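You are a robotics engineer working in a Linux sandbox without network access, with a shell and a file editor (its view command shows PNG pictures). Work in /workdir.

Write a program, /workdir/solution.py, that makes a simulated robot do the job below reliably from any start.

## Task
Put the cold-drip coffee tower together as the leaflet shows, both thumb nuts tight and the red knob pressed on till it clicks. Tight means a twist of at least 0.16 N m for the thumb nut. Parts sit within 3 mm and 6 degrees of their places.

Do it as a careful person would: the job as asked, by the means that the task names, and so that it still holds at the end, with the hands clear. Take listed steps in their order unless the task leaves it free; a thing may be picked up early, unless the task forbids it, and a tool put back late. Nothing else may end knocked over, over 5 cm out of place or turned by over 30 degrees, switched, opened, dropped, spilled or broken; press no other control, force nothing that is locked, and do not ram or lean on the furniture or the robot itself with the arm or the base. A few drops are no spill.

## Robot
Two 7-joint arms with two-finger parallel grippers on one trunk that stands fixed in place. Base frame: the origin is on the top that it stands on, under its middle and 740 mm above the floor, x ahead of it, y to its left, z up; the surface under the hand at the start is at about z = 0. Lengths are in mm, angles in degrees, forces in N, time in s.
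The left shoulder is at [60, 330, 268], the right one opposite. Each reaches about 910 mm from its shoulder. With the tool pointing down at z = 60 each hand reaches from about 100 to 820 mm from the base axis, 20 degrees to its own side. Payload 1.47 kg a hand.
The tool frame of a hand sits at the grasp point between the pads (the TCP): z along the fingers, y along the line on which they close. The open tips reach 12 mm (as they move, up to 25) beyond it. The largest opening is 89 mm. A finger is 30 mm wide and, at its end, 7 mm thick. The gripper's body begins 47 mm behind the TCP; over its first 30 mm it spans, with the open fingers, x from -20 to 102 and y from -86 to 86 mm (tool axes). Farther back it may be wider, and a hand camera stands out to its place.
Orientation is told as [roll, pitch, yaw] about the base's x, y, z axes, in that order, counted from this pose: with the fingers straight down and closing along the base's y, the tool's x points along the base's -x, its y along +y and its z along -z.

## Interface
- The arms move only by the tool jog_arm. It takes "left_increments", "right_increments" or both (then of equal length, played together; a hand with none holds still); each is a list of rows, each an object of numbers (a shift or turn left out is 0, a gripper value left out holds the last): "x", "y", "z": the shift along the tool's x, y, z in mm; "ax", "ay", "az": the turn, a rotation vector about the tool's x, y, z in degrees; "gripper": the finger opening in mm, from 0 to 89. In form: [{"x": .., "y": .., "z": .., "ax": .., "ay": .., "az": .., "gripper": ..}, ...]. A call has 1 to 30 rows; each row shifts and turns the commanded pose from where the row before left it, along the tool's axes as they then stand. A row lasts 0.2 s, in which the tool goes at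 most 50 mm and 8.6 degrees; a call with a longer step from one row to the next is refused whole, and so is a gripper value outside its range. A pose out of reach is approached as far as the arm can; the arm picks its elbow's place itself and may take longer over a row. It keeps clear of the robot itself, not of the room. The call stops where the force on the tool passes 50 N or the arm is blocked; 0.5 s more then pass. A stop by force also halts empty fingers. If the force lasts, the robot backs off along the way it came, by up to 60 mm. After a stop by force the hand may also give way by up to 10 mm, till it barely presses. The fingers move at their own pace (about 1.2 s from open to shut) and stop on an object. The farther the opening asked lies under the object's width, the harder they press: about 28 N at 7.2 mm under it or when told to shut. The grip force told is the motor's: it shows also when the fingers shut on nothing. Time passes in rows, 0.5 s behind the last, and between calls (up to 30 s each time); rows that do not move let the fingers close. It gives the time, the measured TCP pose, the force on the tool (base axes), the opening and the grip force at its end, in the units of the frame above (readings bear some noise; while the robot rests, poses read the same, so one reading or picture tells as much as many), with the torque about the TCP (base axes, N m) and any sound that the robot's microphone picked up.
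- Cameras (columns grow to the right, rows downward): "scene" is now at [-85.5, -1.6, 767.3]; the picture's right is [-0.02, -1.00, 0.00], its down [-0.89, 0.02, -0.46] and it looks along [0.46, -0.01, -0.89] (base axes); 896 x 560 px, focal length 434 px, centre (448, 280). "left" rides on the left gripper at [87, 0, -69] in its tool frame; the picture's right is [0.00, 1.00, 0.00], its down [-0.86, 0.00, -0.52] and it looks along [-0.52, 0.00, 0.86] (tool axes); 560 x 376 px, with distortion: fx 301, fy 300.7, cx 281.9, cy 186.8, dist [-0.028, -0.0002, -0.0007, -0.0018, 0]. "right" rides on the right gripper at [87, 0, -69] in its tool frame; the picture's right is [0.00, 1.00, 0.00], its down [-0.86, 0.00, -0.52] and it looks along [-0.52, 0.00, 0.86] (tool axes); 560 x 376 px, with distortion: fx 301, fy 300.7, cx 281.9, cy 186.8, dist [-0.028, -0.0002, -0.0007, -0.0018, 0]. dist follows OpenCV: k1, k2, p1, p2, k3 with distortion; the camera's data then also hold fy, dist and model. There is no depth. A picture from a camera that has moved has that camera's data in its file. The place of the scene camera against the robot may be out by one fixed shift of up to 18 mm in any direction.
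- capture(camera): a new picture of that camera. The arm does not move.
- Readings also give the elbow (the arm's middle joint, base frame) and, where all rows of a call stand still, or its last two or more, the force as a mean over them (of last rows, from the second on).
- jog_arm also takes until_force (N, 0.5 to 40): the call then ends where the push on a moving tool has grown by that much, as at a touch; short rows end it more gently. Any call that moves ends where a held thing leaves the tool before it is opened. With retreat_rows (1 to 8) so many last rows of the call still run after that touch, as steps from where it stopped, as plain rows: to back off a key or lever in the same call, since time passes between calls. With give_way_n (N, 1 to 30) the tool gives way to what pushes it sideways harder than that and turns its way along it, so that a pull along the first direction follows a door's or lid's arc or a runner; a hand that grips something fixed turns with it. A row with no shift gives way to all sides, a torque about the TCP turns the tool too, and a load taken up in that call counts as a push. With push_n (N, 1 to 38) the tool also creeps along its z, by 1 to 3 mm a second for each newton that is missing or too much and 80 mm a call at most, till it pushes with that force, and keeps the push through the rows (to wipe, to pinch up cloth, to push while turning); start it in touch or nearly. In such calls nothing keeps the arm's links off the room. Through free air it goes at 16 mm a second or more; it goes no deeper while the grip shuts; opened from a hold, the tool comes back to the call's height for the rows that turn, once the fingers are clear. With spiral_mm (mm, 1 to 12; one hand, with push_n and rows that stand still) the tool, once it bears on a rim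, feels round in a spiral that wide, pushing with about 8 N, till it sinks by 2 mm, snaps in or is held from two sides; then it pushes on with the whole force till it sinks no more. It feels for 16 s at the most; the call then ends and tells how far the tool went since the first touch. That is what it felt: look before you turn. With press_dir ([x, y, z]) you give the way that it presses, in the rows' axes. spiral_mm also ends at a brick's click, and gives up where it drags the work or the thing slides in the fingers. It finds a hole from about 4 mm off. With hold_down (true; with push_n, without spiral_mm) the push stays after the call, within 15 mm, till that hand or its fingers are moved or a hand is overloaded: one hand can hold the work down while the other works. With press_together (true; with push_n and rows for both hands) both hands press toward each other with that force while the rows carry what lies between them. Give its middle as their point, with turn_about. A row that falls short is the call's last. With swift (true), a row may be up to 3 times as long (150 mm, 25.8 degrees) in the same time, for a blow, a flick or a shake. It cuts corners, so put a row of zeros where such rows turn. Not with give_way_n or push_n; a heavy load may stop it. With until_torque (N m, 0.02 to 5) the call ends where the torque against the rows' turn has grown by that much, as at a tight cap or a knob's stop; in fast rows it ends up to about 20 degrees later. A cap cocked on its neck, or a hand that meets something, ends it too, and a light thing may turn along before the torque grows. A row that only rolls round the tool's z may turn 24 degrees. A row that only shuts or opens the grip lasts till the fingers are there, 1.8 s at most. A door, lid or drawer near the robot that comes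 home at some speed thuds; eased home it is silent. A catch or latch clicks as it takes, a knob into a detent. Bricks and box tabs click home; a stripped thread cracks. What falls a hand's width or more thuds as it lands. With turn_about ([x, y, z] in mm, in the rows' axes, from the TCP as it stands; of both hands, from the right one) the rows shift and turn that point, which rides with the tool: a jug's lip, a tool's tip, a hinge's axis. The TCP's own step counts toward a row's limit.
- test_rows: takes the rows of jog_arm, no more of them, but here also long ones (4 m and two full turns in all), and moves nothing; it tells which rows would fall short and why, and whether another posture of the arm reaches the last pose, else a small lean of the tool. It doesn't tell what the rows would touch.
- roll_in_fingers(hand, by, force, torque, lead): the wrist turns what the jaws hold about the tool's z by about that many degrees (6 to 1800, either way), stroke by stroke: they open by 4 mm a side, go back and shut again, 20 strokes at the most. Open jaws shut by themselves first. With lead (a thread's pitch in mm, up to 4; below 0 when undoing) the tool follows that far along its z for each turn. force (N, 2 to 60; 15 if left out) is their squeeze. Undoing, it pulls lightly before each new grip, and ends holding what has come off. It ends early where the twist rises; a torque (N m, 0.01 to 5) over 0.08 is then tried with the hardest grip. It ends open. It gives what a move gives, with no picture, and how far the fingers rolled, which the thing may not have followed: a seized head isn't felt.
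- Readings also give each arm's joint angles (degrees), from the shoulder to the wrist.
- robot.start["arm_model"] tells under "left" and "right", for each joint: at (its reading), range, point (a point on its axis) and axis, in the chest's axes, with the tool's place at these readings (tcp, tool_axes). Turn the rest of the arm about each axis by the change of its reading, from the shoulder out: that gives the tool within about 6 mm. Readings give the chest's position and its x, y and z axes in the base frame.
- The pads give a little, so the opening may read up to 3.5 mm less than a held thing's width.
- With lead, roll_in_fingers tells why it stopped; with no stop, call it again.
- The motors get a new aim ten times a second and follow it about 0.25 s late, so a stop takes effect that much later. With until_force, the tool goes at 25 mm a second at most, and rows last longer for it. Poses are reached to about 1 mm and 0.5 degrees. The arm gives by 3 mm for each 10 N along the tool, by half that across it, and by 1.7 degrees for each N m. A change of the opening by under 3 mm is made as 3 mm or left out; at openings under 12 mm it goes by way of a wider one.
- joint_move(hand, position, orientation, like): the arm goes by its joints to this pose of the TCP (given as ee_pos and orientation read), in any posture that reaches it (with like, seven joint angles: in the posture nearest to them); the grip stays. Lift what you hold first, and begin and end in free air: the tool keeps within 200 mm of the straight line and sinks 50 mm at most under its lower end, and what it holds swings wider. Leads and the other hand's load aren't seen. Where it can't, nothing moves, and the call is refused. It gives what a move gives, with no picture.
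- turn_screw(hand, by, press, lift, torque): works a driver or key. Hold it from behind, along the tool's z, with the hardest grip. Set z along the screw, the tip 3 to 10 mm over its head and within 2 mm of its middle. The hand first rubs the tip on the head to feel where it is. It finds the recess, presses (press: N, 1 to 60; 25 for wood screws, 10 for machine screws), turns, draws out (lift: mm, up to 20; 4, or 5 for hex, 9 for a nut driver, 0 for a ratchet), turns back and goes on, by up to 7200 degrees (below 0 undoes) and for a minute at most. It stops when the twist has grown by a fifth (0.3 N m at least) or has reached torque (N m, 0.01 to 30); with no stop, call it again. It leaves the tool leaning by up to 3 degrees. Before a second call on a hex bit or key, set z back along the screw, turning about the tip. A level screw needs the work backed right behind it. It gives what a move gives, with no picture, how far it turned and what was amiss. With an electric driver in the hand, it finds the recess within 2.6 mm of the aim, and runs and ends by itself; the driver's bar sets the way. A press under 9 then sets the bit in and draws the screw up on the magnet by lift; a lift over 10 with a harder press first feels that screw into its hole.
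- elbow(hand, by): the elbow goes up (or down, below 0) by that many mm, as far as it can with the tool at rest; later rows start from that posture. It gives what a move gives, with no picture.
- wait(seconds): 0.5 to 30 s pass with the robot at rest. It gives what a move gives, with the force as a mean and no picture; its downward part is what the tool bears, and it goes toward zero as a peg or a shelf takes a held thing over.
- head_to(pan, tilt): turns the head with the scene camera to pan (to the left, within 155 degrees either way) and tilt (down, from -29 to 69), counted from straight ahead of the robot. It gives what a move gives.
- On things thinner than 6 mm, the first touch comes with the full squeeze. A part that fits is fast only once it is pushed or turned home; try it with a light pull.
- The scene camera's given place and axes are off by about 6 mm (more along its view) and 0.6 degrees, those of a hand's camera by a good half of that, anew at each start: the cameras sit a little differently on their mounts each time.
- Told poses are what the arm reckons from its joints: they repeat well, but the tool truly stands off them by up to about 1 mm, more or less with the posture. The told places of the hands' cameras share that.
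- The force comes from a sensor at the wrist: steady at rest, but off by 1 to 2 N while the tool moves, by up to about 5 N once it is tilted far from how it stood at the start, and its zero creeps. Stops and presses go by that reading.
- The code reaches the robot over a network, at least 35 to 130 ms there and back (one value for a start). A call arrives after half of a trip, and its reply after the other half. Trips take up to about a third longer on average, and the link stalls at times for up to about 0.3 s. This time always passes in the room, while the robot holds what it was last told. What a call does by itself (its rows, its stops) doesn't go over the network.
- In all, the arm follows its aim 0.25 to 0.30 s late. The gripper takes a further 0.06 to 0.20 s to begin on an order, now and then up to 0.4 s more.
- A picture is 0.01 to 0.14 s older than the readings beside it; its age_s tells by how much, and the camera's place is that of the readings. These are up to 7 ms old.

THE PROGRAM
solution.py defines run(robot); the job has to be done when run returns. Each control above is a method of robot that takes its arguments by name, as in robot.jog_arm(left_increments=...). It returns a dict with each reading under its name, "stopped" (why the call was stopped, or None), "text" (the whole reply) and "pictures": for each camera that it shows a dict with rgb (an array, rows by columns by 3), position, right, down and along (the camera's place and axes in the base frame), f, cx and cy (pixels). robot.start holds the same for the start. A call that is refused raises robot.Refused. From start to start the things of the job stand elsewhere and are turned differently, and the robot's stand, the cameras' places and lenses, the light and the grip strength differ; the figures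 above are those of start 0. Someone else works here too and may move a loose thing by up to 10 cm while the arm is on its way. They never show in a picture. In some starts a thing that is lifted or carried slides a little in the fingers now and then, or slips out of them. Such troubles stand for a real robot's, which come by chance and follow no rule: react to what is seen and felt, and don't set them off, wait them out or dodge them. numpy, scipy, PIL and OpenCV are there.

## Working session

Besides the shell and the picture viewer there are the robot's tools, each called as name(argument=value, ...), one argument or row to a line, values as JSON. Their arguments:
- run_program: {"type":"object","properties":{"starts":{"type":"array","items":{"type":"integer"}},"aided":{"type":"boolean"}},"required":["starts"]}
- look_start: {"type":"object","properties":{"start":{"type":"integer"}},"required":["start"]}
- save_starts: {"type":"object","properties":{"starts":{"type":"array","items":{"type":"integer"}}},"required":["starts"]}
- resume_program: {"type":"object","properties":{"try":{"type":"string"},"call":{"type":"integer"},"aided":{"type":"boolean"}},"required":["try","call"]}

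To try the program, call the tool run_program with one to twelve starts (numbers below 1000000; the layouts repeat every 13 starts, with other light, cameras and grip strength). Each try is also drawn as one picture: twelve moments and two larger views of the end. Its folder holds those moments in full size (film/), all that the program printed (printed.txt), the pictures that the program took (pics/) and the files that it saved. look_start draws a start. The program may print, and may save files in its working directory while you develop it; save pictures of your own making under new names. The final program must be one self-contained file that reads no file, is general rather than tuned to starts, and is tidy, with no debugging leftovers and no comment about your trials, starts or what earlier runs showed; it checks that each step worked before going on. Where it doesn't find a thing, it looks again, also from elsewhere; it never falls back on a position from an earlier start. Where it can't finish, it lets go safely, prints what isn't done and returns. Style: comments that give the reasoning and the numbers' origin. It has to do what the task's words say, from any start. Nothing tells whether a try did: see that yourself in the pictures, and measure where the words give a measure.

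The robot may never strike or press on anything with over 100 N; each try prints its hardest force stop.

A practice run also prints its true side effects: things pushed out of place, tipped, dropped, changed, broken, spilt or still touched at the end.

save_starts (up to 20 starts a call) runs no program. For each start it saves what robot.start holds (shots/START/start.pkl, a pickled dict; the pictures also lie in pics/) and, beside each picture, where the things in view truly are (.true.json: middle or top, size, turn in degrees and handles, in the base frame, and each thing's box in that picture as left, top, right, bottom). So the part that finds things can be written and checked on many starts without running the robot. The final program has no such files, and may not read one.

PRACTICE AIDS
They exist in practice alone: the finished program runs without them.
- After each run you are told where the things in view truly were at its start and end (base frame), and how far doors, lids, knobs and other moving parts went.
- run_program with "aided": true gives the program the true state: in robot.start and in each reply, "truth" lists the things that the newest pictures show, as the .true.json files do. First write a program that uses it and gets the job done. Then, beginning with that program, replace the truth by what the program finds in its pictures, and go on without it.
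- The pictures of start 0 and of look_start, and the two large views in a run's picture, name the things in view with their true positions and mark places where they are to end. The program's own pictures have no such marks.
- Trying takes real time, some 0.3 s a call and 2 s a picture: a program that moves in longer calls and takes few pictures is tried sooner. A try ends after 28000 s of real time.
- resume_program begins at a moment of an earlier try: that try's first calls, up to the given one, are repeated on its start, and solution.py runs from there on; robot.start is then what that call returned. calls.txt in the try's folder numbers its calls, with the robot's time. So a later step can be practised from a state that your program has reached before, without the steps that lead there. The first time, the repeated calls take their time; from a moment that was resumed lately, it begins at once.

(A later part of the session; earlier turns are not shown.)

```bash
cd /workdir; cat src/00_head.py src/10_shapes.py src/20_view.py
```

```text
"""Assembles the cold-drip coffee tower."""

import collections
import contextlib
import functools
import itertools

import cv2
import numpy as np
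from scipy.spatial import ConvexHull
from scipy.spatial.transform import Rotation

UP = np.array([0.0, 0.0, 1.0])
DOWN = np.diag([-1.0, 1.0, -1.0])  # the tool's axes at roll = pitch = yaw = 0
SEE_THROUGH = ("glass", "blue")


def heading(degrees):
    a = np.radians(degrees)
    return np.stack([np.cos(a), np.sin(a), np.zeros_like(a)], -1)


def bearing(v):
    return float(np.degrees(np.arctan2(v[1], v[0])))


def wrap(degrees, period=360):
    return (degrees + period / 2) % period - period / 2


def turn(vector):
    """The rotation matrix of a rotation vector in degrees."""
    return cv2.Rodrigues(np.radians(np.asarray(vector, float)))[0]


def turn_z(degrees):
    return turn(UP * degrees)


def turn_vector(R):
    return Rotation.from_matrix(R).as_rotvec(degrees=True)


def righting(axis):
    """The shortest turn that stands an axis upright."""
    across = np.cross(axis, UP)
    return turn(unit(across) * np.degrees(np.arctan2(length(across), axis[2])))


def unit(v):
    return v / np.maximum(np.linalg.norm(v, axis=-1, keepdims=True), 1e-9)


def flat(v):
    """A vector's level part."""
    return np.asarray(v, float) * (1, 1, 0)


def length(v):
    return float(np.linalg.norm(v))


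def first(row):
    return row[0]


def tool_axes(camera, tilt=0.0):
    """The tool's axes with the fingers down and the camera on the side of that
    bearing; `tilt` swings the fingertips toward the camera's side."""
    return turn_z(camera + 180) @ DOWN @ turn((0, tilt, 0))


def camera_side(R):
    """The bearing of the hand's camera; the closing line gives it at any tilt."""
    return bearing(R[:, 1]) + 90


class Trouble(Exception):
    """Something did not go as planned."""


class Refusal(Trouble):
    """The robot would not take an order; nothing has moved."""


# ---------------------------------------------------------------- shapes

class Solid:
    """An upright prism in its thing's frame: a rectangle of half sizes `half`
    grown by the radius r (r_top at the top), so a cylinder if half is zero.
    `holes` are (x, radius) pairs on its long axis; one sees `through` some."""

    def __init__(self, colour, z0, z1, r, r_top=None, half=(0, 0), at=(0, 0), holes=(), through=False):
        self.colour, self.z0, self.z1, self.holes, self.through = colour, z0, z1, holes, through
        self.r0, self.r1 = r, r if r_top is None else r_top
        self.half, self.at = np.array(half, float), np.array(at, float)

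    def distance(self, pts):
        """Signed distance of points from the surface, below 0 inside."""
        xy = pts[..., :2] - self.at
        z = pts[..., 2]
        q = np.abs(xy) - self.half
        side = np.linalg.norm(np.maximum(q, 0), axis=-1) + np.minimum(q.max(-1), 0)
        side = side - np.interp(z, (self.z0, self.z1), (self.r0, self.r1))
        for x, r in self.holes:
            side = np.maximum(side, r - np.hypot(xy[..., 0] - x, xy[..., 1]))
        lid = np.maximum(self.z0 - z, z - self.z1)
        outside = np.hypot(np.maximum(side, 0), np.maximum(lid, 0))
        return outside + np.minimum(np.maximum(side, lid), 0)

    def outline(self, top, step):
        """Points about `step` apart round the top or foot, and their outward normals."""
        r, z = (self.r1, self.z1) if top else (self.r0, self.z0)
        n = max(2, int(r * np.pi / 2 / step + 0.5))
        signs = np.array([(1, 1), (-1, 1), (-1, -1), (1, -1), (1, 1)]) * self.half
        pts, normals = [], []
        for k in range(4):
            arc = heading(90 * (k + (np.arange(n) + 0.5) / n))
            m = int(np.linalg.norm(signs[k + 1] - signs[k]) / step)
            along = (np.arange(m)[:, None] + 0.5) / max(m, 1)
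            side = np.tile(heading(90 * (k + 1)), (m, 1))
            core = np.vstack([np.tile(signs[k], (n, 1)), signs[k] + along * (signs[k + 1] - signs[k])])
            normals.append(np.vstack([arc, side]))
            pts.append(np.c_[core + self.at, np.full(n + m, z)] + r * normals[-1])
        return np.vstack(pts), np.vstack(normals)

    def hole_outline(self, hole, top, step):
        """Points round a hole's upper or lower rim, and their normals into the hole."""
        x, r = hole
        n = max(16, int(2 * np.pi * r / step))
        out = heading(360 * np.arange(n) / n)
        return np.r_[self.at + (x, 0), self.z1 if top else self.z0] + r * out, -out


def post(x):
    return [Solid("brass", 22.4, 24, 11.2, at=(x, 0)), Solid("brass", 24, 118.3, 7.75, at=(x, 0)),
            Solid("brass", 118.3, 195.5, 5.35, at=(x, 0)), Solid("brass", 195.5, 216.3, 2.93, at=(x, 0))]


def board(colour, holes):
    """A shelf: 10 mm thick, but its outline is that of the 9.3 mm under the chamfer."""
    return [Solid(colour, 0, 9.3, 8, half=(67, 21), holes=holes, through=True)]


# The kit's sizes, measured in close views from the hand cameras. Every thing's
# frame has its origin under the middle of its foot, x along its length.
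POST_X = 58.0
SHAPES = {
    "base": [Solid("black", 0, 22.4, 1, half=(84, 54), holes=[(0, 30)])] + post(-POST_X) + post(POST_X),
    "carafe": [Solid("glass", 0, 28.4, 29), Solid("green", 28.4, 34.9, 29.2, holes=[(0, 28.5)]),
               Solid("glass", 34.9, 41.3, 29.2), Solid("glass", 41.3, 51, 29.2, 22.3),
               Solid("glass", 51, 62, 22.5, holes=[(0, 19.7)])],
    "funnel": [Solid("black", 0, 7, 18.5), Solid("black", 7, 17, 24)],
    "walnut": board("brown", [(-POST_X, 6.1), (0, 21.9), (POST_X, 6.1)]),
    "cylinder": [Solid("glass", 0, 29.5, 21), Solid("red", 29.5, 39.7, 26, holes=[(0, 21)]),
                 Solid("glass", 39.7, 58, 21.2, holes=[(0, 18.8)])],
    "filter": [Solid("white", 0, 2, 17), Solid("white", 2, 72, 3)],
    "dish": [Solid("brass", 0, 6, 17, holes=[(0, 4.4)]), Solid("brass", 6, 15, 22.9, holes=[(0, 20)])],
    "beech": board("beech", [(-POST_X, 3.6), (0, 14.8), (POST_X, 3.6)]),
    "nut": [Solid("brass", 0, 5, 7.7), Solid("brass", 5, 15.1, 11.6), Solid("brass", 15.1, 17.8, 8.5, 4.5)],
    "tank": [Solid("blue", 0, 19.5, 14), Solid("blue", 19.5, 78, 28.1, holes=[(0, 25.8)])],
    "valve": [Solid("brass", 0, 8, 3.5), Solid("brass", 8, 30, 7.3), Solid("brass", 30, 33, 12.4),
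              Solid("brass", 33, 98, 4), Solid("brass", 98, 107.5, 2.45)],
    "lid": [Solid("brown", 0, 6.5, 24.4), Solid("brown", 6.5, 14.5, 28.1, holes=[(0, 4.7)])],
    "knob": [Solid("red", 0, 2.7, 7.3, 9.85), Solid("red", 2.7, 13.2, 9.85), Solid("red", 13.2, 16, 9.85, 7.1)],
    "holder": [Solid("beech", 0, 32, 2, half=(60, 28), holes=[(-25, 15)])],
    # The leaflet leans back on a prop; steps of a staircase stand for its slope.
    "leaflet": [Solid("white", 22 * k, 22 * k + 22, 1, half=(209, 95 - 8 * k), at=(0, 8 * k)) for k in range(12)],
    # The robot's own camera mast: pedestal, plate and the pole that leans back.
    "mast": [Solid("black", 0, 50, 51), Solid("black", 50, 84, 38),
             Solid("black", 84, 101, 4, half=(85, 21), at=(-22, 0))]
            + [Solid("black", z, z + 100, 16, half=(16, 0), at=(16 - 0.13 * z, 0)) for z in range(101, 601, 100)],
    # The flange and column under one of its shoulders.
    "column": [Solid("white", 0, 15, 64), Solid("white", 15, 200, 48), Solid("white", 200, 330, 70)],
}


class Thing:
    """A shape at a place: position `p` of its foot and rotation `R`."""

    def __init__(self, kind, p, yaw=0.0, R=None, solids=None):
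        self.kind, self.p = kind, np.array(p, float)
        self.R = turn_z(yaw) if R is None else R
        self.solids = solids or SHAPES[kind]
        self.height = max(s.z1 for s in self.solids)
        self.is_round = not any(s.half.any() for s in self.solids)
        self.radius = max(np.linalg.norm(np.abs(s.at) + s.half) + max(s.r0, s.r1) for s in self.solids)

    @property
    def yaw(self):
        return bearing(self.R[:, 0])

    @property
    def middle(self):
        return self.p + self.R[:, 2] * self.height / 2

    @property
    def lean(self):
        """Degrees between its axis and the upright."""
        return float(np.degrees(np.arccos(np.clip(self.R[2, 2], -1, 1))))

    @property
    def is_toppled(self):
        """On its side or upside down; a shelf is alike from both sides, and is never taken for that."""
        return self.is_round and self.lean > 45

    @property
    def stands(self):
        """Upright on the table, on a shelf that lies there, or in the holder."""
        return self.lean < 3 and self.p[2] < 12

    def world(self, pts):
        return np.asarray(pts, float) @ self.R.T + self.p

    def local(self, pts):
        return (np.asarray(pts, float) - self.p) @ self.R

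    def moved(self, p, R=None):
        return Thing(self.kind, p, R=self.R if R is None else R, solids=self.solids)

    def seen_from(self, p, R):
        """The thing in the frame of a tool at that pose."""
        return self.moved((self.p - p) @ R, R.T @ self.R)

    def carried_by(self, p, R):
        """The reverse: a thing given in a tool's frame, with the tool at that pose."""
        return self.moved(p + R @ self.p, R @ self.R)

    def distance(self, pts, clear=False, exact=40):
        """Signed distance of world points, a lower bound beyond `exact` mm.
        With `clear`, glass counts as air."""
        local = self.local(pts)
        rough = np.maximum(np.hypot(local[..., 0], local[..., 1]) - self.radius, local[..., 2] - self.height)
        near = rough < exact
        if near.any():
            found = [s.distance(local[near]) for s in self.solids if not (clear and s.colour in SEE_THROUGH)]
            rough[near] = np.min(found, axis=0) if found else exact
        return rough

    def rims(self):
        """World points round the top and foot of each of its solids."""
        return self.world(np.vstack([s.outline(top, 6)[0] for s in self.solids for top in (False, True)]))


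def tip_reach(opening):
    """How far the fingertips stand beyond the TCP (found by touching the table)."""
    return float(np.interp(opening, (0, 15, 30, 45, 60, 75, 89), (24.4, 25.3, 25.0, 23.8, 21.1, 17.5, 12.6)))


def fingers(p, R, opening):
    """The two fingers of a hand at that pose, as a thing that hides others."""
    tip = tip_reach(opening)
    solids = []
    for side in (-1, 1):
        solids += [Solid("black", tip - 12, tip, 0.5, half=(15.5, 3.5), at=(0, side * (opening / 2 + 3.5))),
                   Solid("black", tip - 42, tip - 10, 0.5, half=(15.5, 7.5), at=(0, side * (opening / 2 + 7.5))),
                   Solid("black", -70, tip - 38, 0.5, half=(15.5, 18), at=(0, side * (opening / 2 + 20)))]
    return Thing("fingers", p, R=R, solids=solids)


def box(x, y, z):
    """Points 5 mm apart over the faces of a box, given as three (from, to) pairs."""
    ticks = [np.linspace(a, b, int(abs(b - a) / 5) + 2) for a, b in (x, y, z)]
    pts = np.stack(np.meshgrid(*ticks), -1).reshape(-1, 3)
    return pts[((pts == pts.min(0)) | (pts == pts.max(0))).any(1)]


@functools.lru_cache(maxsize=None)
def hand_points(opening):
    """The hand's skin in its tool frame, as measured in the other hand's pictures."""
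    tip, inner = tip_reach(opening), opening / 2
    knuckle = np.interp(opening, (0, 24, 58, 89), (56, 65, 79, 87))
    knuckle_z = tip - np.interp(opening, (0, 24, 58, 89), (62, 67, 74, 80))
    half = [box((-15.5, 15.5), (inner, inner + 7.5), (tip - 11, tip)),
            box((-16, 16), (inner, inner + 15), (tip - 45, tip - 10))]
    for share in np.linspace(0, 1, 9):
        y, z = inner + 17 + share * (knuckle - inner - 17), tip - 45 + share * (knuckle_z - tip + 45)
        half += [box((-8, 8), (y - 4, y), (z - 4, z + 3))]
    half += [box((-8, 8), (52, knuckle), (knuckle_z - 20, knuckle_z))]
    body = [box((-x, x), (-53, 53), z) for x, z in ((21, (-77, -47)), (30, (-105, -77)), (37, (-160, -105)))]
    camera = [box((-57, -30), (-18, 18), (-121, -79)), box((78, 114), (-14, 14), (-102, -66))]
    camera += [box((x, x + 4), (-6, 6), (0.62 * x - 152, 0.62 * x - 136)) for x in range(37, 80, 6)]
    return np.vstack(half + [pts * (1, -1, 1) for pts in half] + body + camera)


# ---------------------------------------------------------------- pictures

# Colours as log(red/green), log(blue/green) and log(brightness), each counted
# from the table's own, which takes out the light and the camera's colour cast:
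# middle and spread, as sampled from the parts.
COLOURS = {
    "table": ((0.0, 0.0, -0.1), (0.035, 0.035, 0.35)),
    "glass": ((0.065, 0.085, 0.0), (0.035, 0.035, 0.2)),
    "white": ((0.19, 0.10, 0.2), (0.05, 0.06, 0.25)),
    "black": ((0.19, 0.13, -1.0), (0.09, 0.09, 0.4)),
    "brown": ((0.52, -0.10, -0.75), (0.12, 0.09, 0.3)),
    "beech": ((0.46, -0.29, -0.1), (0.08, 0.08, 0.25)),
    "brass": ((0.47, -0.95, -0.55), (0.14, 0.35, 0.5)),
    "red": ((1.15, 0.0, -0.45), (0.28, 0.15, 0.3)),
    "green": ((-0.12, 0.0, -0.4), (0.03, 0.04, 0.2)),
    "blue": ((-0.05, 0.27, -0.2), (0.08, 0.08, 0.22)),
}
TABLE_RGB = np.array([120.0, 145.0, 127.0])


class View:
    """A picture with its camera's pose (`eye`, and `axes` as columns)."""

    def __init__(self, picture, near=()):
        self.rgb = picture["rgb"]
        self.size = np.array(self.rgb.shape[1::-1])
        self.told_eye = np.array(picture["position"], float)
        told = np.array([picture[k] for k in ("right", "down", "along")], float).T
        self.told_axes = Rotation.from_matrix(told).as_matrix()
        self.told_focal = np.array([picture["f"], picture.get("fy", picture["f"])], float)
        self.centre = np.array([picture["cx"], picture["cy"]], float)
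        self.dist = np.array(picture.get("dist", np.zeros(5)), float)
        self.near = list(near)  # the robot's own parts that hide things
        self.correct(np.zeros(7))
        self.classify()

    def correct(self, mount):
        """Applies a mount error: shift (mm) and turn (degrees) in the camera's
        own axes, and the focal length's error (percent)."""
        self.eye = self.told_eye + self.told_axes @ mount[:3]
        self.axes = self.told_axes @ turn(mount[3:6])
        self.focal = self.told_focal * (1 + mount[6] / 100)

    def classify(self):
        """Balances the picture on the green table and gives each pixel's odds for each colour."""
        soft = cv2.GaussianBlur(self.rgb.astype(np.float32), (0, 0), 0.7) + 6
        few = cv2.resize(soft, None, fx=0.25, fy=0.25, interpolation=cv2.INTER_AREA).reshape(-1, 3)
        u, v = np.log(few[:, 0] / few[:, 1]), np.log(few[:, 2] / few[:, 1])
        green = (u + v < -0.17) & (u < -0.05) & (v < 0) & (v > -0.35) & (few[:, 1] > 60)
        table = np.median(few[green], axis=0) if green.sum() > 50 else TABLE_RGB
        self.even = (self.rgb * (TABLE_RGB / table)).astype(np.float32)
        log = np.log(soft / table.astype(np.float32))
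        self.tint = np.dstack([log[..., 0] - log[..., 1], log[..., 2] - log[..., 1], log.mean(2)])
        odds = {}
        for name, (middle, spread) in COLOURS.items():
            off = (self.tint - np.float32(middle)) / np.float32(spread)
            odds[name] = (1 + np.einsum("ijk,ijk->ij", off, off) / 6) ** -4.5
        total = sum(odds.values()) + 0.002
        self.odds = {name: o / total for name, o in odds.items()}

    def project(self, pts):
        cam = (np.asarray(pts, float) - self.eye) @ self.axes
        depth = np.maximum(cam[..., 2], 1.0)
        # The clip keeps points far outside the picture from folding back into it.
        x, y = np.clip(cam[..., 0] / depth, -2.2, 2.2), np.clip(cam[..., 1] / depth, -2.2, 2.2)
        k1, k2, p1, p2, k3 = self.dist
        r = x * x + y * y
        gain = 1 + r * (k1 + r * (k2 + r * k3))
        bent = np.stack([x * gain + 2 * p1 * x * y + p2 * (r + 2 * x * x),
                         y * gain + p1 * (r + 2 * y * y) + 2 * p2 * x * y], -1)
        return bent * self.focal + self.centre

    def on_level(self, px, z):
        """Where the rays of pixels meet the level z."""
        px = (np.asarray(px, float).reshape(-1, 1, 2) - self.centre) / self.focal
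        rays = np.c_[cv2.undistortPoints(px, np.eye(3), self.dist)[:, 0], np.ones(len(px))] @ self.axes.T
        return self.eye + rays * ((z - self.eye[2]) / np.minimum(rays[:, 2], -1e-3))[:, None]

    def shows(self, px, margin=0):
        return np.all((px >= margin) & (px <= self.size - 1 - margin), axis=-1)

    def sample(self, image, px):
        px = px.astype(np.float32)
        return cv2.remap(image, px[..., 0], px[..., 1], cv2.INTER_LINEAR, borderMode=cv2.BORDER_REPLICATE)

    def cover(self, things):
        """A picture that is 1 where these things show, else 0."""
        mask = np.zeros(self.size[::-1], np.uint8)
        for thing in things:
            for solid in thing.solids:
                pts = thing.world(np.vstack([solid.outline(top, 12)[0] for top in (False, True)]))
                pts = pts[(pts - self.eye) @ self.axes[:, 2] > 15]
                if len(pts) > 2:
                    cv2.fillConvexPoly(mask, cv2.convexHull(self.project(pts).round().astype(np.int32)), 1)
        return cv2.dilate(mask, np.ones((3, 3))).astype(np.float32)

    def share(self, colour, thing, others):
        """How much of a thing's outline has that colour; 0 if too little of it is in sight."""
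        own = self.cover([thing])
        seen = own * (1 - self.cover(others + self.near))
        if not self.shows(self.project(thing.middle)) or seen.sum() < max(0.4 * own.sum(), 40):
            return 0.0
        return float((self.odds[colour] * seen).sum() / seen.sum())

    def hidden(self, pts, things):
        """Which points have one of the things between them and the camera."""
        steps = 1.5 + np.r_[np.arange(0, 20, 1.5), np.arange(20, 260, 4.0)]
        gap = np.linalg.norm(self.eye - pts, axis=1, keepdims=True)
        way = pts[:, None] + unit(self.eye - pts)[:, None] * np.minimum(steps, gap)[..., None]
        blocked = np.zeros(len(pts), bool)
        for thing in things + self.near:
            blocked |= (thing.distance(way, clear=True) < -0.15).any(1)
        return blocked


# ---------------------------------------------------------------- fine fit on edges

def solid_edges(solid, solids, eye, focal):
    """The edges that one of a thing's solids shows to an eye, in the thing's frame. Each is
    its points, their directions along it, those away from the solid, and whether it rims a hole."""
    step = 2 * np.linalg.norm(eye - np.r_[solid.at, solid.z1]) / focal
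    slope = (solid.r0 - solid.r1) / (solid.z1 - solid.z0)
    in_sight = (eye[2] < solid.z0, eye[2] > solid.z1)  # the faces at its foot and top
    for top in (False, True):
        if top and any(s.colour == solid.colour and s.z0 == solid.z1 and s.r0 > solid.r1 + 1 for s in solids):
            continue
        p, n = solid.outline(top, step)
        facing = np.einsum("ij,ij->i", unit(n + slope * UP), unit(eye - p))
        # Glass and brass show the whole rim of such a face. A wall seen at a grazing
        # angle mirrors the room, and its two edges get mixed up.
        keep = ((facing < 0) | (solid.colour in SEE_THROUGH + ("brass",))) if in_sight[top] else facing > 0.2
        yield p[keep], np.cross(UP, n[keep]), n[keep], False
    if not solid.half.any() and solid.z1 - solid.z0 > 2.5:
        rel = eye - np.r_[solid.at, solid.z0]
        cosine = (solid.r0 - slope * rel[2]) / max(np.hypot(*rel[:2]), 1e-6)
        n = max(1, int((solid.z1 - solid.z0) / step / 2))
        share = (np.arange(n)[:, None] + 0.5) / n
        for side in (-1, 1) if abs(cosine) < 0.95 else ():
            out = heading(bearing(rel) + side * np.degrees(np.arccos(cosine)))
            low = np.r_[solid.at, solid.z0] + solid.r0 * out
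            rise = np.r_[solid.at, solid.z1] + solid.r1 * out - low
            yield low + share * rise, np.tile(unit(rise), (n, 1)), np.tile(out, (n, 1)), False
    for hole, top in itertools.product(solid.holes, (True, False) if solid.through else (True,)):
        p, n = solid.hole_outline(hole, top, step)
        # Of a through hole only the outline counts: its upper rim is chamfered.
        keep = ((np.einsum("ij,ij->i", n, eye - p) > 0) != in_sight[top]) | (not solid.through)
        yield p[keep], np.cross(UP, n[keep]), n[keep], True


def model_edges(thing, view, others):
    """A thing's visible edge points in its own frame, with their normals in the
    picture (pointing off the thing), their solids' numbers and their weights."""
    eye = thing.local(view.eye)
    # The points of one edge err alike, so those of a long edge count less each.
    edges = [(p, along, away, np.full((len(p), 3), (i, min(1, (12 / len(p)) ** 0.5), of_hole)))
             for i, s in enumerate(thing.solids)
             for p, along, away, of_hole in solid_edges(s, thing.solids, eye, view.focal[0]) if len(p)]
    pts, along, away, tags = (np.vstack(column) for column in zip(*edges))
    owner = tags[:, 0].astype(int)
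    px = view.project(thing.world(pts))
    normal = unit(view.project(thing.world(pts + 0.1 * along)) - px)[:, ::-1] * (1, -1)
    outward = np.einsum("ij,ij->i", normal, view.project(thing.world(pts + 0.1 * away)) - px)
    normal *= np.sign(outward)[:, None]
    keep = view.shows(px, 4)
    # Behind a point a little off an outer edge must not lie the same material, or
    # there is no contrast to go by; and the point must see the camera.
    beside = pts + 0.6 * away
    behind = beside[:, None] + unit(beside - eye)[:, None] * np.r_[0, 2, 4, 7, 10, 14:130:6][:, None]
    colours = np.array([s.colour for s in thing.solids])[owner]
    for i, solid in enumerate(thing.solids):
        same = keep & (colours == solid.colour) & (owner != i) & (tags[:, 2] == 0)
        if solid.colour not in SEE_THROUGH and same.any():
            keep[same] = (solid.distance(behind[same]) > 0).all(1)
    keep[keep] = ~view.hidden(thing.world(pts[keep] + 0.3 * away[keep]), others + [thing])
    return pts[keep], normal[keep], owner[keep], tags[keep, 1]


def measure_edges(view, px, normal, colour, reach):
    """Looks along the normals, `reach` pixels each way, for the border of a
    colour. Gives its offsets and a weight from 0 to 1 for their clearness."""
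    steps = np.arange(-reach - 3, reach + 3.01, 0.5)
    line = px[:, None] + normal[:, None] * steps[:, None]
    side = normal[:, None, ::-1] * (1, -1)
    profile = sum(view.sample(view.even, line + k * side) for k in (-1, 0, 1)) / 3
    change = profile[:, 2:] - profile[:, :-2]
    if colour in ("brass", "red", "blue"):
        # Curved, shiny things change in brightness near their border, so a
        # change along their own colour counts little.
        u, v, _ = COLOURS[colour][0]
        own = unit(TABLE_RGB * np.exp([u, 0, v]))
        change = change - 0.8 * (change @ own)[..., None] * own
    strength = np.linalg.norm(change, axis=2)[:, 3:-3]
    odds = view.sample(view.odds[colour], line)
    border = np.clip(odds[:, :-8] - odds[:, 8:], 0, 1)
    steps = steps[4:-4]
    score = strength * np.exp(-0.5 * (steps / reach) ** 2) * (border + (0.02 if reach > 3 else 0.5))
    rows = np.arange(len(px))[:, None]
    best = np.clip(score.argmax(1), 2, len(steps) - 3)[:, None]
    best = best - 1 + strength[rows, best + np.arange(-1, 2)].argmax(1)[:, None]
    a, b, c = strength[rows, best + np.arange(-1, 2)].T
    peak = (b >= a) & (b >= c)
    offset = steps[best[:, 0]] + 0.25 * np.clip((a - c) / np.minimum(a - 2 * b + c, -1e-6), -1, 1)
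    full = 6.0 if colour in SEE_THROUGH else 14.0
    return offset, peak * np.clip(b / full - 0.3, 0, 1)


def fit(free, views, others=(), mount=None, reaches=(9, 6, 3, 2, 2), least=20):
    """Moves things until their edges lie on those of the pictures.

    `free` pairs each thing with how far it may be off: mm along and degrees
    about its own axes. With `mount`, the camera's mount error is fitted too, in
    place. Gives, for each thing, the share of its edge points that were found,
    counted from `least` of them if fewer are in sight."""
    spread = np.concatenate([np.asarray(s, float) for _, s in free] + [[4, 4, 4, 0.6, 0.6, 0.6, 0.3]])
    if mount is None:
        spread[-7:] = 0
    total = np.zeros(len(spread))
    if mount is not None:
        total[-7:] = mount
    things = [thing for thing, _ in free]
    for reach in reaches:
        blocks = []
        for view, (k, thing) in itertools.product(views, enumerate(things)):
            rest = [t for t in things + list(others) if t is not thing]
            pts, normal, owner, worth = model_edges(thing, view, rest)
            if not len(pts):
                continue
            world = thing.world(pts)
            px = view.project(world)
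            offset, weight = np.zeros(len(px)), np.zeros(len(px))
            colours = np.array([thing.solids[i].colour for i in owner])
            for colour in set(colours):
                m = colours == colour
                offset[m], weight[m] = measure_edges(view, px[m], normal[m], colour, reach)
            # How far each point moves along its normal for 1 mm along x, y and z.
            slope = np.stack([np.einsum("ij,ij->i", normal, view.project(world + 0.01 * e) - px) * 100
                              for e in np.eye(3)], 1)
            row = np.zeros((len(px), len(spread)))
            own = slope @ thing.R
            row[:, 6 * k:6 * k + 6] = np.c_[own, np.radians(np.cross(pts, own))]
            row[:, -7:] = np.c_[-slope @ view.told_axes, -np.radians(np.cross(world - view.eye, slope)) @ view.axes,
                                np.einsum("ij,ij->i", normal, px - view.centre) / 100]
            blocks.append((row, offset, weight * worth, np.full(len(px), k)))
        if not blocks:
            return [0.0] * len(things)
        rows, offsets, weights, source = map(np.concatenate, zip(*blocks))
        # Neighbouring points err alike, so each counts as if it were good to 1.5 px only.
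        scaled = rows * spread / 1.5
        prior = np.divide(total, spread, out=np.zeros_like(total), where=spread > 0)
        step = np.zeros(len(spread))
        for cut in np.geomspace(1.5 * reach, max(0.9, 0.4 * reach), 6):
            miss = offsets - rows @ (step * spread)
            w = weights * np.clip(1 - (miss / cut) ** 2, 0, 1) ** 2
            step = np.linalg.solve(scaled.T @ (scaled * w[:, None]) + np.eye(len(spread)),
                                   scaled.T @ (w * offsets / 1.5) - prior)
        step *= spread
        total += step
        for k, thing in enumerate(things):
            thing.p = thing.p + thing.R @ step[6 * k:6 * k + 3]
            thing.R = thing.R @ turn(step[6 * k + 3:6 * k + 6])
        if mount is not None:
            mount[:] = total[-7:]
            for view in views:
                view.correct(mount)
    found = (np.abs(offsets - rows @ step) < 0.8) & (weights > 0.05)
    return [float(found[source == k].sum() / max((source == k).sum(), least)) for k in range(len(things))]
```

```bash
cd /workdir; cat src/30_search.py src/35_locate.py
```

```text
# ---------------------------------------------------------------- search

def cut(colour, z, r, half=(0, 0), holes=()):
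    """A level cut through a thing: its colour and height, its outline, and the
    outline of the band round it, in which that colour is not expected."""
    return colour, z, Solid(colour, -1e3, 1e3, r, half=half, holes=holes), Solid(colour, -1e3, 1e3, r + 12, half=half)


def leaflet_cut(z, front):
    """A strip of the leaflet's sloping face; it has a border only at its ends and under its foot."""
    middle = 0.73 * z - 81
    return ("white", z, Solid("white", -1e3, 1e3, 0, half=(209, 14), at=(0, middle)),
            Solid("white", -1e3, 1e3, 0, half=(270, 14 + front / 2), at=(0, middle - front / 2)))


# What to look for. A tall thing is cut twice: only at its true place do both cuts fit.
CUTS = {
    "leaflet": [leaflet_cut(0, 20), leaflet_cut(0, 20), leaflet_cut(50, 0), leaflet_cut(100, 0)],
    "base": [cut("black", 4, 1, (84, 54)), cut("black", 22, 1, (84, 54))],
    "carafe": [cut("glass", 3, 29), cut("glass", 45, 27), cut("glass", 62, 23)],
    "funnel": [cut("black", 12, 24)],
    "walnut": [cut("brown", 7, 8, (67, 21), [(0, 20)])],
    "cylinder": [cut("red", 35, 26, holes=[(0, 19)])],
    "filter": [cut("white", 1, 17)],
    "dish": [cut("brass", 12, 23)],
    "beech": [cut("beech", 7, 8, (67, 21), [(0, 13)])],
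    "nut": [cut("brass", 12, 11.7)],
    "tank": [cut("blue", 21, 28), cut("blue", 77, 28)],
    "lid": [cut("brown", 12, 28)],
    "knob": [cut("red", 7, 10)],
    "holder": [cut("beech", 3, 2, (60, 28)), cut("beech", 31, 2, (60, 28))],
}
CELL = 2.5  # mm; about a pixel of the scene camera


class Map:
    """Pictures laid over each other on the table, within `reach` mm of a middle."""

    def __init__(self, views, middle=(400, 0), reach=(560, 720)):
        self.views = views
        ticks = [np.arange(m - r, m + r, CELL) for m, r in zip(middle, np.broadcast_to(reach, 2))]
        self.grid = np.stack(np.meshgrid(*ticks, [0.0], indexing="ij"), -1)[:, :, 0]
        self.pixels = {}

    def evidence(self, colour, z, masks):
        """For each cell of the level z: 1 if it has that colour, -1 if one sees the
        table through it, 0 if it is hidden. One view's say is enough for 0.8."""
        if z not in self.pixels:
            coarse = self.grid[::4, ::4] + z * UP
            size = (4 * coarse.shape[1], 4 * coarse.shape[0])
            self.pixels[z] = [cv2.resize(view.project(coarse + (1.5 * CELL, 1.5 * CELL, 0)).astype(np.float32), size)
                              [:self.grid.shape[0], :self.grid.shape[1]] for view in self.views]
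        votes = np.zeros(self.grid.shape[:2] + (2,), np.float32)
        for view, px, mask in zip(self.views, self.pixels[z], masks):
            odds = np.dstack([view.odds[colour] * mask, view.odds["table"] * mask])
            votes += cv2.remap(odds, px, None, cv2.INTER_LINEAR)
        return (votes[..., 0] - votes[..., 1]) / (votes.sum(2) + 0.25)

    @staticmethod
    def patterns(inner, outer, yaw):
        """Weights for the mean inside an outline and for that in the band round it."""
        n = int((length(np.abs(outer.at) + outer.half) + outer.r0) / CELL) + 1
        ticks = CELL * np.arange(-n, n + 1)
        pts = np.stack(np.meshgrid(ticks, ticks, [0.0], indexing="ij"), -1)[:, :, 0] @ turn_z(yaw)
        gap = inner.distance(pts)
        inside = np.clip(0.5 - gap / CELL, 0, 1)
        band = np.clip(np.minimum(gap - 1.5, -outer.distance(pts)) / CELL, 0, 1)
        return np.float32(inside / inside.sum()), np.float32(band / band.sum())

    def best(self, kind, known):
        """The likeliest place for a thing among the known ones, and its score from
        0 to 1: its colour must show inside its outline, and the table round it."""
        thing = Thing(kind, (0, 0, 0))
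        masks = [1 - view.cover(known + view.near) for view in self.views]
        layers = [(self.evidence(colour, z, masks), inner, outer) for colour, z, inner, outer in CUTS[kind]]
        free = np.ones(self.grid.shape[:2], np.float32)
        for other in known:
            # Parts may stand on a shelf, but not in anything else.
            if other.height > 10 or not thing.is_round:
                free[other.distance(self.grid + 3 * UP) < 5] = 0

        def at_yaw(yaw):
            inside, band = np.mean([[cv2.filter2D(layer, -1, weights, borderType=cv2.BORDER_CONSTANT)
                                     for weights in self.patterns(inner, outer, yaw)]
                                    for layer, inner, outer in layers], axis=0)
            score = free * np.sqrt(np.maximum(inside, 0) * np.maximum(-band, 0))
            return float(score.max()), yaw, np.unravel_index(score.argmax(), score.shape)

        found = at_yaw(0.0)
        if not thing.is_round:
            found = max(map(at_yaw, np.arange(0, 360 if kind == "leaflet" else 180, 10.0)))
            found = max(map(at_yaw, found[1] + np.arange(-4, 4.1, 2)))
        return found[0], Thing(kind, self.grid[found[2]], found[1])


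# ---------------------------------------------------------------- search in any pose

def main_colour(kind):
    return "brass" if kind == "valve" else CUTS[kind][0][0]


def flipped(thing):
    """The thing turned end over end about its middle."""
    return thing.moved(thing.world((0, 0, thing.height)), thing.R @ turn((180, 0, 0)))


class Space:
    """Pictures laid over each other in a box of cells, to find a part that has fallen
    and may lie in any way. Each cell gets a vote on its colour and one on an edge."""

    def __init__(self, kind, views, known, low, high, cell):
        self.kind, self.low, self.cell = kind, np.array(low, float), cell
        grid = np.stack(np.meshgrid(*(np.arange(a, b, cell) for a, b in zip(low, high)), indexing="ij"), -1)
        self.shape, self.grid = np.array(grid.shape[:3]), grid.reshape(-1, 3)
        colour = main_colour(kind)
        filled, alike, opaque = np.zeros((3, len(self.grid)), bool)
        # The leaflet and the robot are known too roughly for more than blanking them out.
        large = [thing for thing in known if thing.height > 250]
        self.afloat = self.grid[:, 2].copy()  # how far each cell is from anything to rest on
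        for thing in (t for t in known if t not in large):
            gaps = thing.distance(self.grid, exact=cell)
            self.afloat = np.minimum(self.afloat, gaps)
            near = np.flatnonzero(gaps < cell / 3)
            for solid in thing.solids:
                inside = near[solid.distance(thing.local(self.grid[near])) < cell / 3]
                filled[inside], alike[inside] = True, solid.colour == colour
                opaque[inside] = solid.colour not in SEE_THROUGH
        votes = sum(self.votes(view, colour, filled, alike, opaque, large) for view in views)
        self.colour, self.edge = votes[0] / (votes[1] + 0.5), votes[2] / (votes[3] + 0.5)
        self.colour[(self.grid[:, 2] < -1) | (opaque & (self.grid[:, 2] > 0))] = -0.7

        rng, thing = np.random.default_rng(0), Thing(kind, (0, 0, 0))
        body = []
        for solid in thing.solids:
            pts, normals = solid.outline(False, 4)
            if solid.colour == colour:
                body += [pts - 1.2 * normals + rise * UP for rise in np.arange(1, solid.z1 - solid.z0, 3)]
        self.body, self.rims = rng.choice(np.vstack(body), 80), rng.choice(thing.rims(), 80)

    def votes(self, view, colour, filled, alike, opaque, large):
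        """One view's votes on colour and edges, each with a 1 where it has a say. It has none on
        cells behind known things, and none on the colour of cells in front of one of that colour."""
        px, depth = view.project(self.grid), (self.grid - view.eye) @ view.axes[:, 2]
        shown = view.shows(px) & (depth > 20)
        column, row = np.clip(px.round().astype(int), 0, view.size - 1).T
        patch = row // 4 * view.size[0] + column // 4
        # Painted from far to near, so the nearest known cell stays in each patch of 4 pixels.
        order = np.flatnonzero(filled & shown)
        order = order[np.argsort(-depth[order])]
        wall, same = np.full(patch.max() + 1, np.inf), np.zeros(patch.max() + 1, bool)
        same[patch[order]] = alike[order]
        wall[patch[order[opaque[order]]]] = depth[order[opaque[order]]]
        seen = shown & (depth < wall[patch] + self.cell) & (view.cover(large + view.near)[row, column] == 0)
        says = seen & ~same[patch]
        slope = np.dstack([cv2.Scharr(view.even, cv2.CV_32F, *way) / 16 for way in ((1, 0), (0, 1))])
        edges = cv2.GaussianBlur(np.clip(np.linalg.norm(slope, axis=2) / 20 - 0.25, 0, 1), (0, 0), 1.2)
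        return np.array([says * (2 * view.odds[colour][row, column] - 1), says, seen * edges[row, column], seen])

    def at(self, values, pts, p, R, outside=-0.7):
        """The cells' values at these points of the part, for each of many poses."""
        cells = np.rint((pts @ R.transpose(0, 2, 1) + p[:, None] - self.low) / self.cell).astype(int)
        inside = ((cells >= 0) & (cells < self.shape)).all(-1)
        index = np.ravel_multi_index(np.moveaxis(cells, -1, 0), self.shape, mode="clip")
        return np.where(inside, values[index], outside)

    def score(self, p, R):
        afloat = np.clip(self.at(self.afloat, self.rims, p, R, 100).min(1) - 8, 0, 30) / 30
        return self.at(self.colour, self.body, p, R).mean(1) + self.at(self.edge, self.rims, p, R).mean(1) - afloat

    def poses(self, count):
        """The best distinct poses: many random ones are tried, and the best of them improved by small random steps."""
        rng, n = np.random.default_rng(0), 60000
        odds = np.exp(6 * self.colour)
        anchors = self.grid[rng.choice(len(odds), n, p=odds / odds.sum())]
        # Most parts come to rest upright, upside down or on their side.
        leans = np.where(rng.random(n) < 0.3, rng.uniform(0, 180, n), rng.choice((0, 0, 90, 180), n))
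        R = Rotation.from_euler("ZYZ", np.c_[rng.uniform(0, 360, n), leans, rng.uniform(0, 360, n)], degrees=True).as_matrix()
        p = anchors - np.einsum("nij,nj->ni", R, rng.choice(self.body, n))
        best = np.argsort(-self.score(p, R))[:250]
        p, R, rows = p[best], R[best], np.arange(250)
        middle = self.body.mean(0)
        for size in np.geomspace(1.5, 0.3, 14):
            # The first of the 24 steps from each pose is none.
            steps = rng.normal(size=(250, 24, 6)) * size * (np.arange(24) > 0)[:, None]
            turned = Rotation.from_rotvec(8 * steps[..., :3].reshape(-1, 3), degrees=True).as_matrix() @ np.repeat(R, 24, 0)
            moved = np.repeat(p + R @ middle, 24, 0) + self.cell * steps[..., 3:].reshape(-1, 3) - turned @ middle
            best = 24 * rows + self.score(moved, turned).reshape(250, 24).argmax(1)
            p, R = moved[best], turned[best]
        things = []
        for k in np.argsort(-self.score(p, R)):
            thing = Thing(self.kind, p[k], R=R[k])
            if all(length(t.middle - thing.middle) > 3 * self.cell or abs(t.R[:, 2] @ R[k][:, 2]) < 0.9 for t in things):
                things.append(thing)
        return things[:count]


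def resting(thing, known):
    """The ways in which a round part could rest where it is: upright and on its head,
    on whatever is under it, and on its side, pointing every 24 degrees."""
    plumb = flat(thing.middle) + np.arange(thing.middle[2], 0, -0.2)[:, None] * UP
    floor = plumb[np.min([t.distance(plumb) for t in known if t.kind != "leaflet"], axis=0) < 0, 2].max(initial=0)
    upright = Thing(thing.kind, flat(thing.middle) + floor * UP)
    turns = [turn_z(way) @ turn((0, 90, 0)) for way in range(0, 360, 24)]
    return [upright, flipped(upright)], [thing.moved(thing.middle - R[:, 2] * thing.height / 2, R) for R in turns]


def hollow(thing, views, known):
    """Nut and knob look nearly alike from both ends, but for the blind hole in the foot.
    Above 0 if the foot is dark in its middle, below 0 if not, and 0 if no view shows it."""
    spots = thing.world(np.vstack([np.zeros(3), 5.5 * heading(np.arange(0, 360, 45))]))
    dark = []
    for view in views:
        px = view.project(spots)
        if unit(thing.p - view.eye) @ thing.R[:, 2] > 0.4 and view.shows(px).all() and not view.hidden(spots[:1], known)[0]:
            light = view.sample(view.tint[..., 2], px[None])[0]
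            dark.append(np.median(light[1:]) - light[0])
    # The hole is darker than the face round it by 0.6 in log brightness, and a dome by none.
    return float(np.clip(np.mean(dark) - 0.25, -0.15, 0.15)) if dark else 0.0


def locate(kind, views, known, spot, guesses):
    """The pose of a fallen part near a spot that the views bear out best, and a score for it."""
    space = Space(kind, views, known, flat(spot) - (135, 135, 3), spot + (135, 135, 110), 3.0)

    def judged(things, spread=(4, 4, 4, 8, 8), credit=0.0):
        for thing in things:
            free = [(thing, spread + (0 if thing.is_round else 5,))]
            found, = fit(free, views, known, reaches=(9, 6, 4, 3, 2, 2), least=100)
            if kind in ("nut", "knob"):
                found += hollow(thing, views, known) - hollow(flipped(thing), views, known)
            colour = space.at(space.colour, space.body, thing.p[None], thing.R[None]).mean()
            note("  pose", found, colour, thing.middle, thing.lean)
            yield found + colour / 3 + credit, thing

    poses = space.poses(3)
    best = max(judged(poses + [flipped(t) for t in poses if t.is_round]), key=first)
    # A pose that is free to lean and rise fits some edges by chance, hence the credit for those that aren't.
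    results = [best, *judged(guesses, (2, 2, 2, 1, 1), 0.05)]
    if best[1].is_round:
        level, lying = resting(best[1], known)
        results += [*judged(level, (4, 4, 0.3, 0.2, 0.2), 0.05), *judged(lying)]
    # The best may not have come to rest in its fit yet.
    best = max(results, key=first)
    return max(best, *judged([best[1].moved(best[1].p)]), key=first)
```

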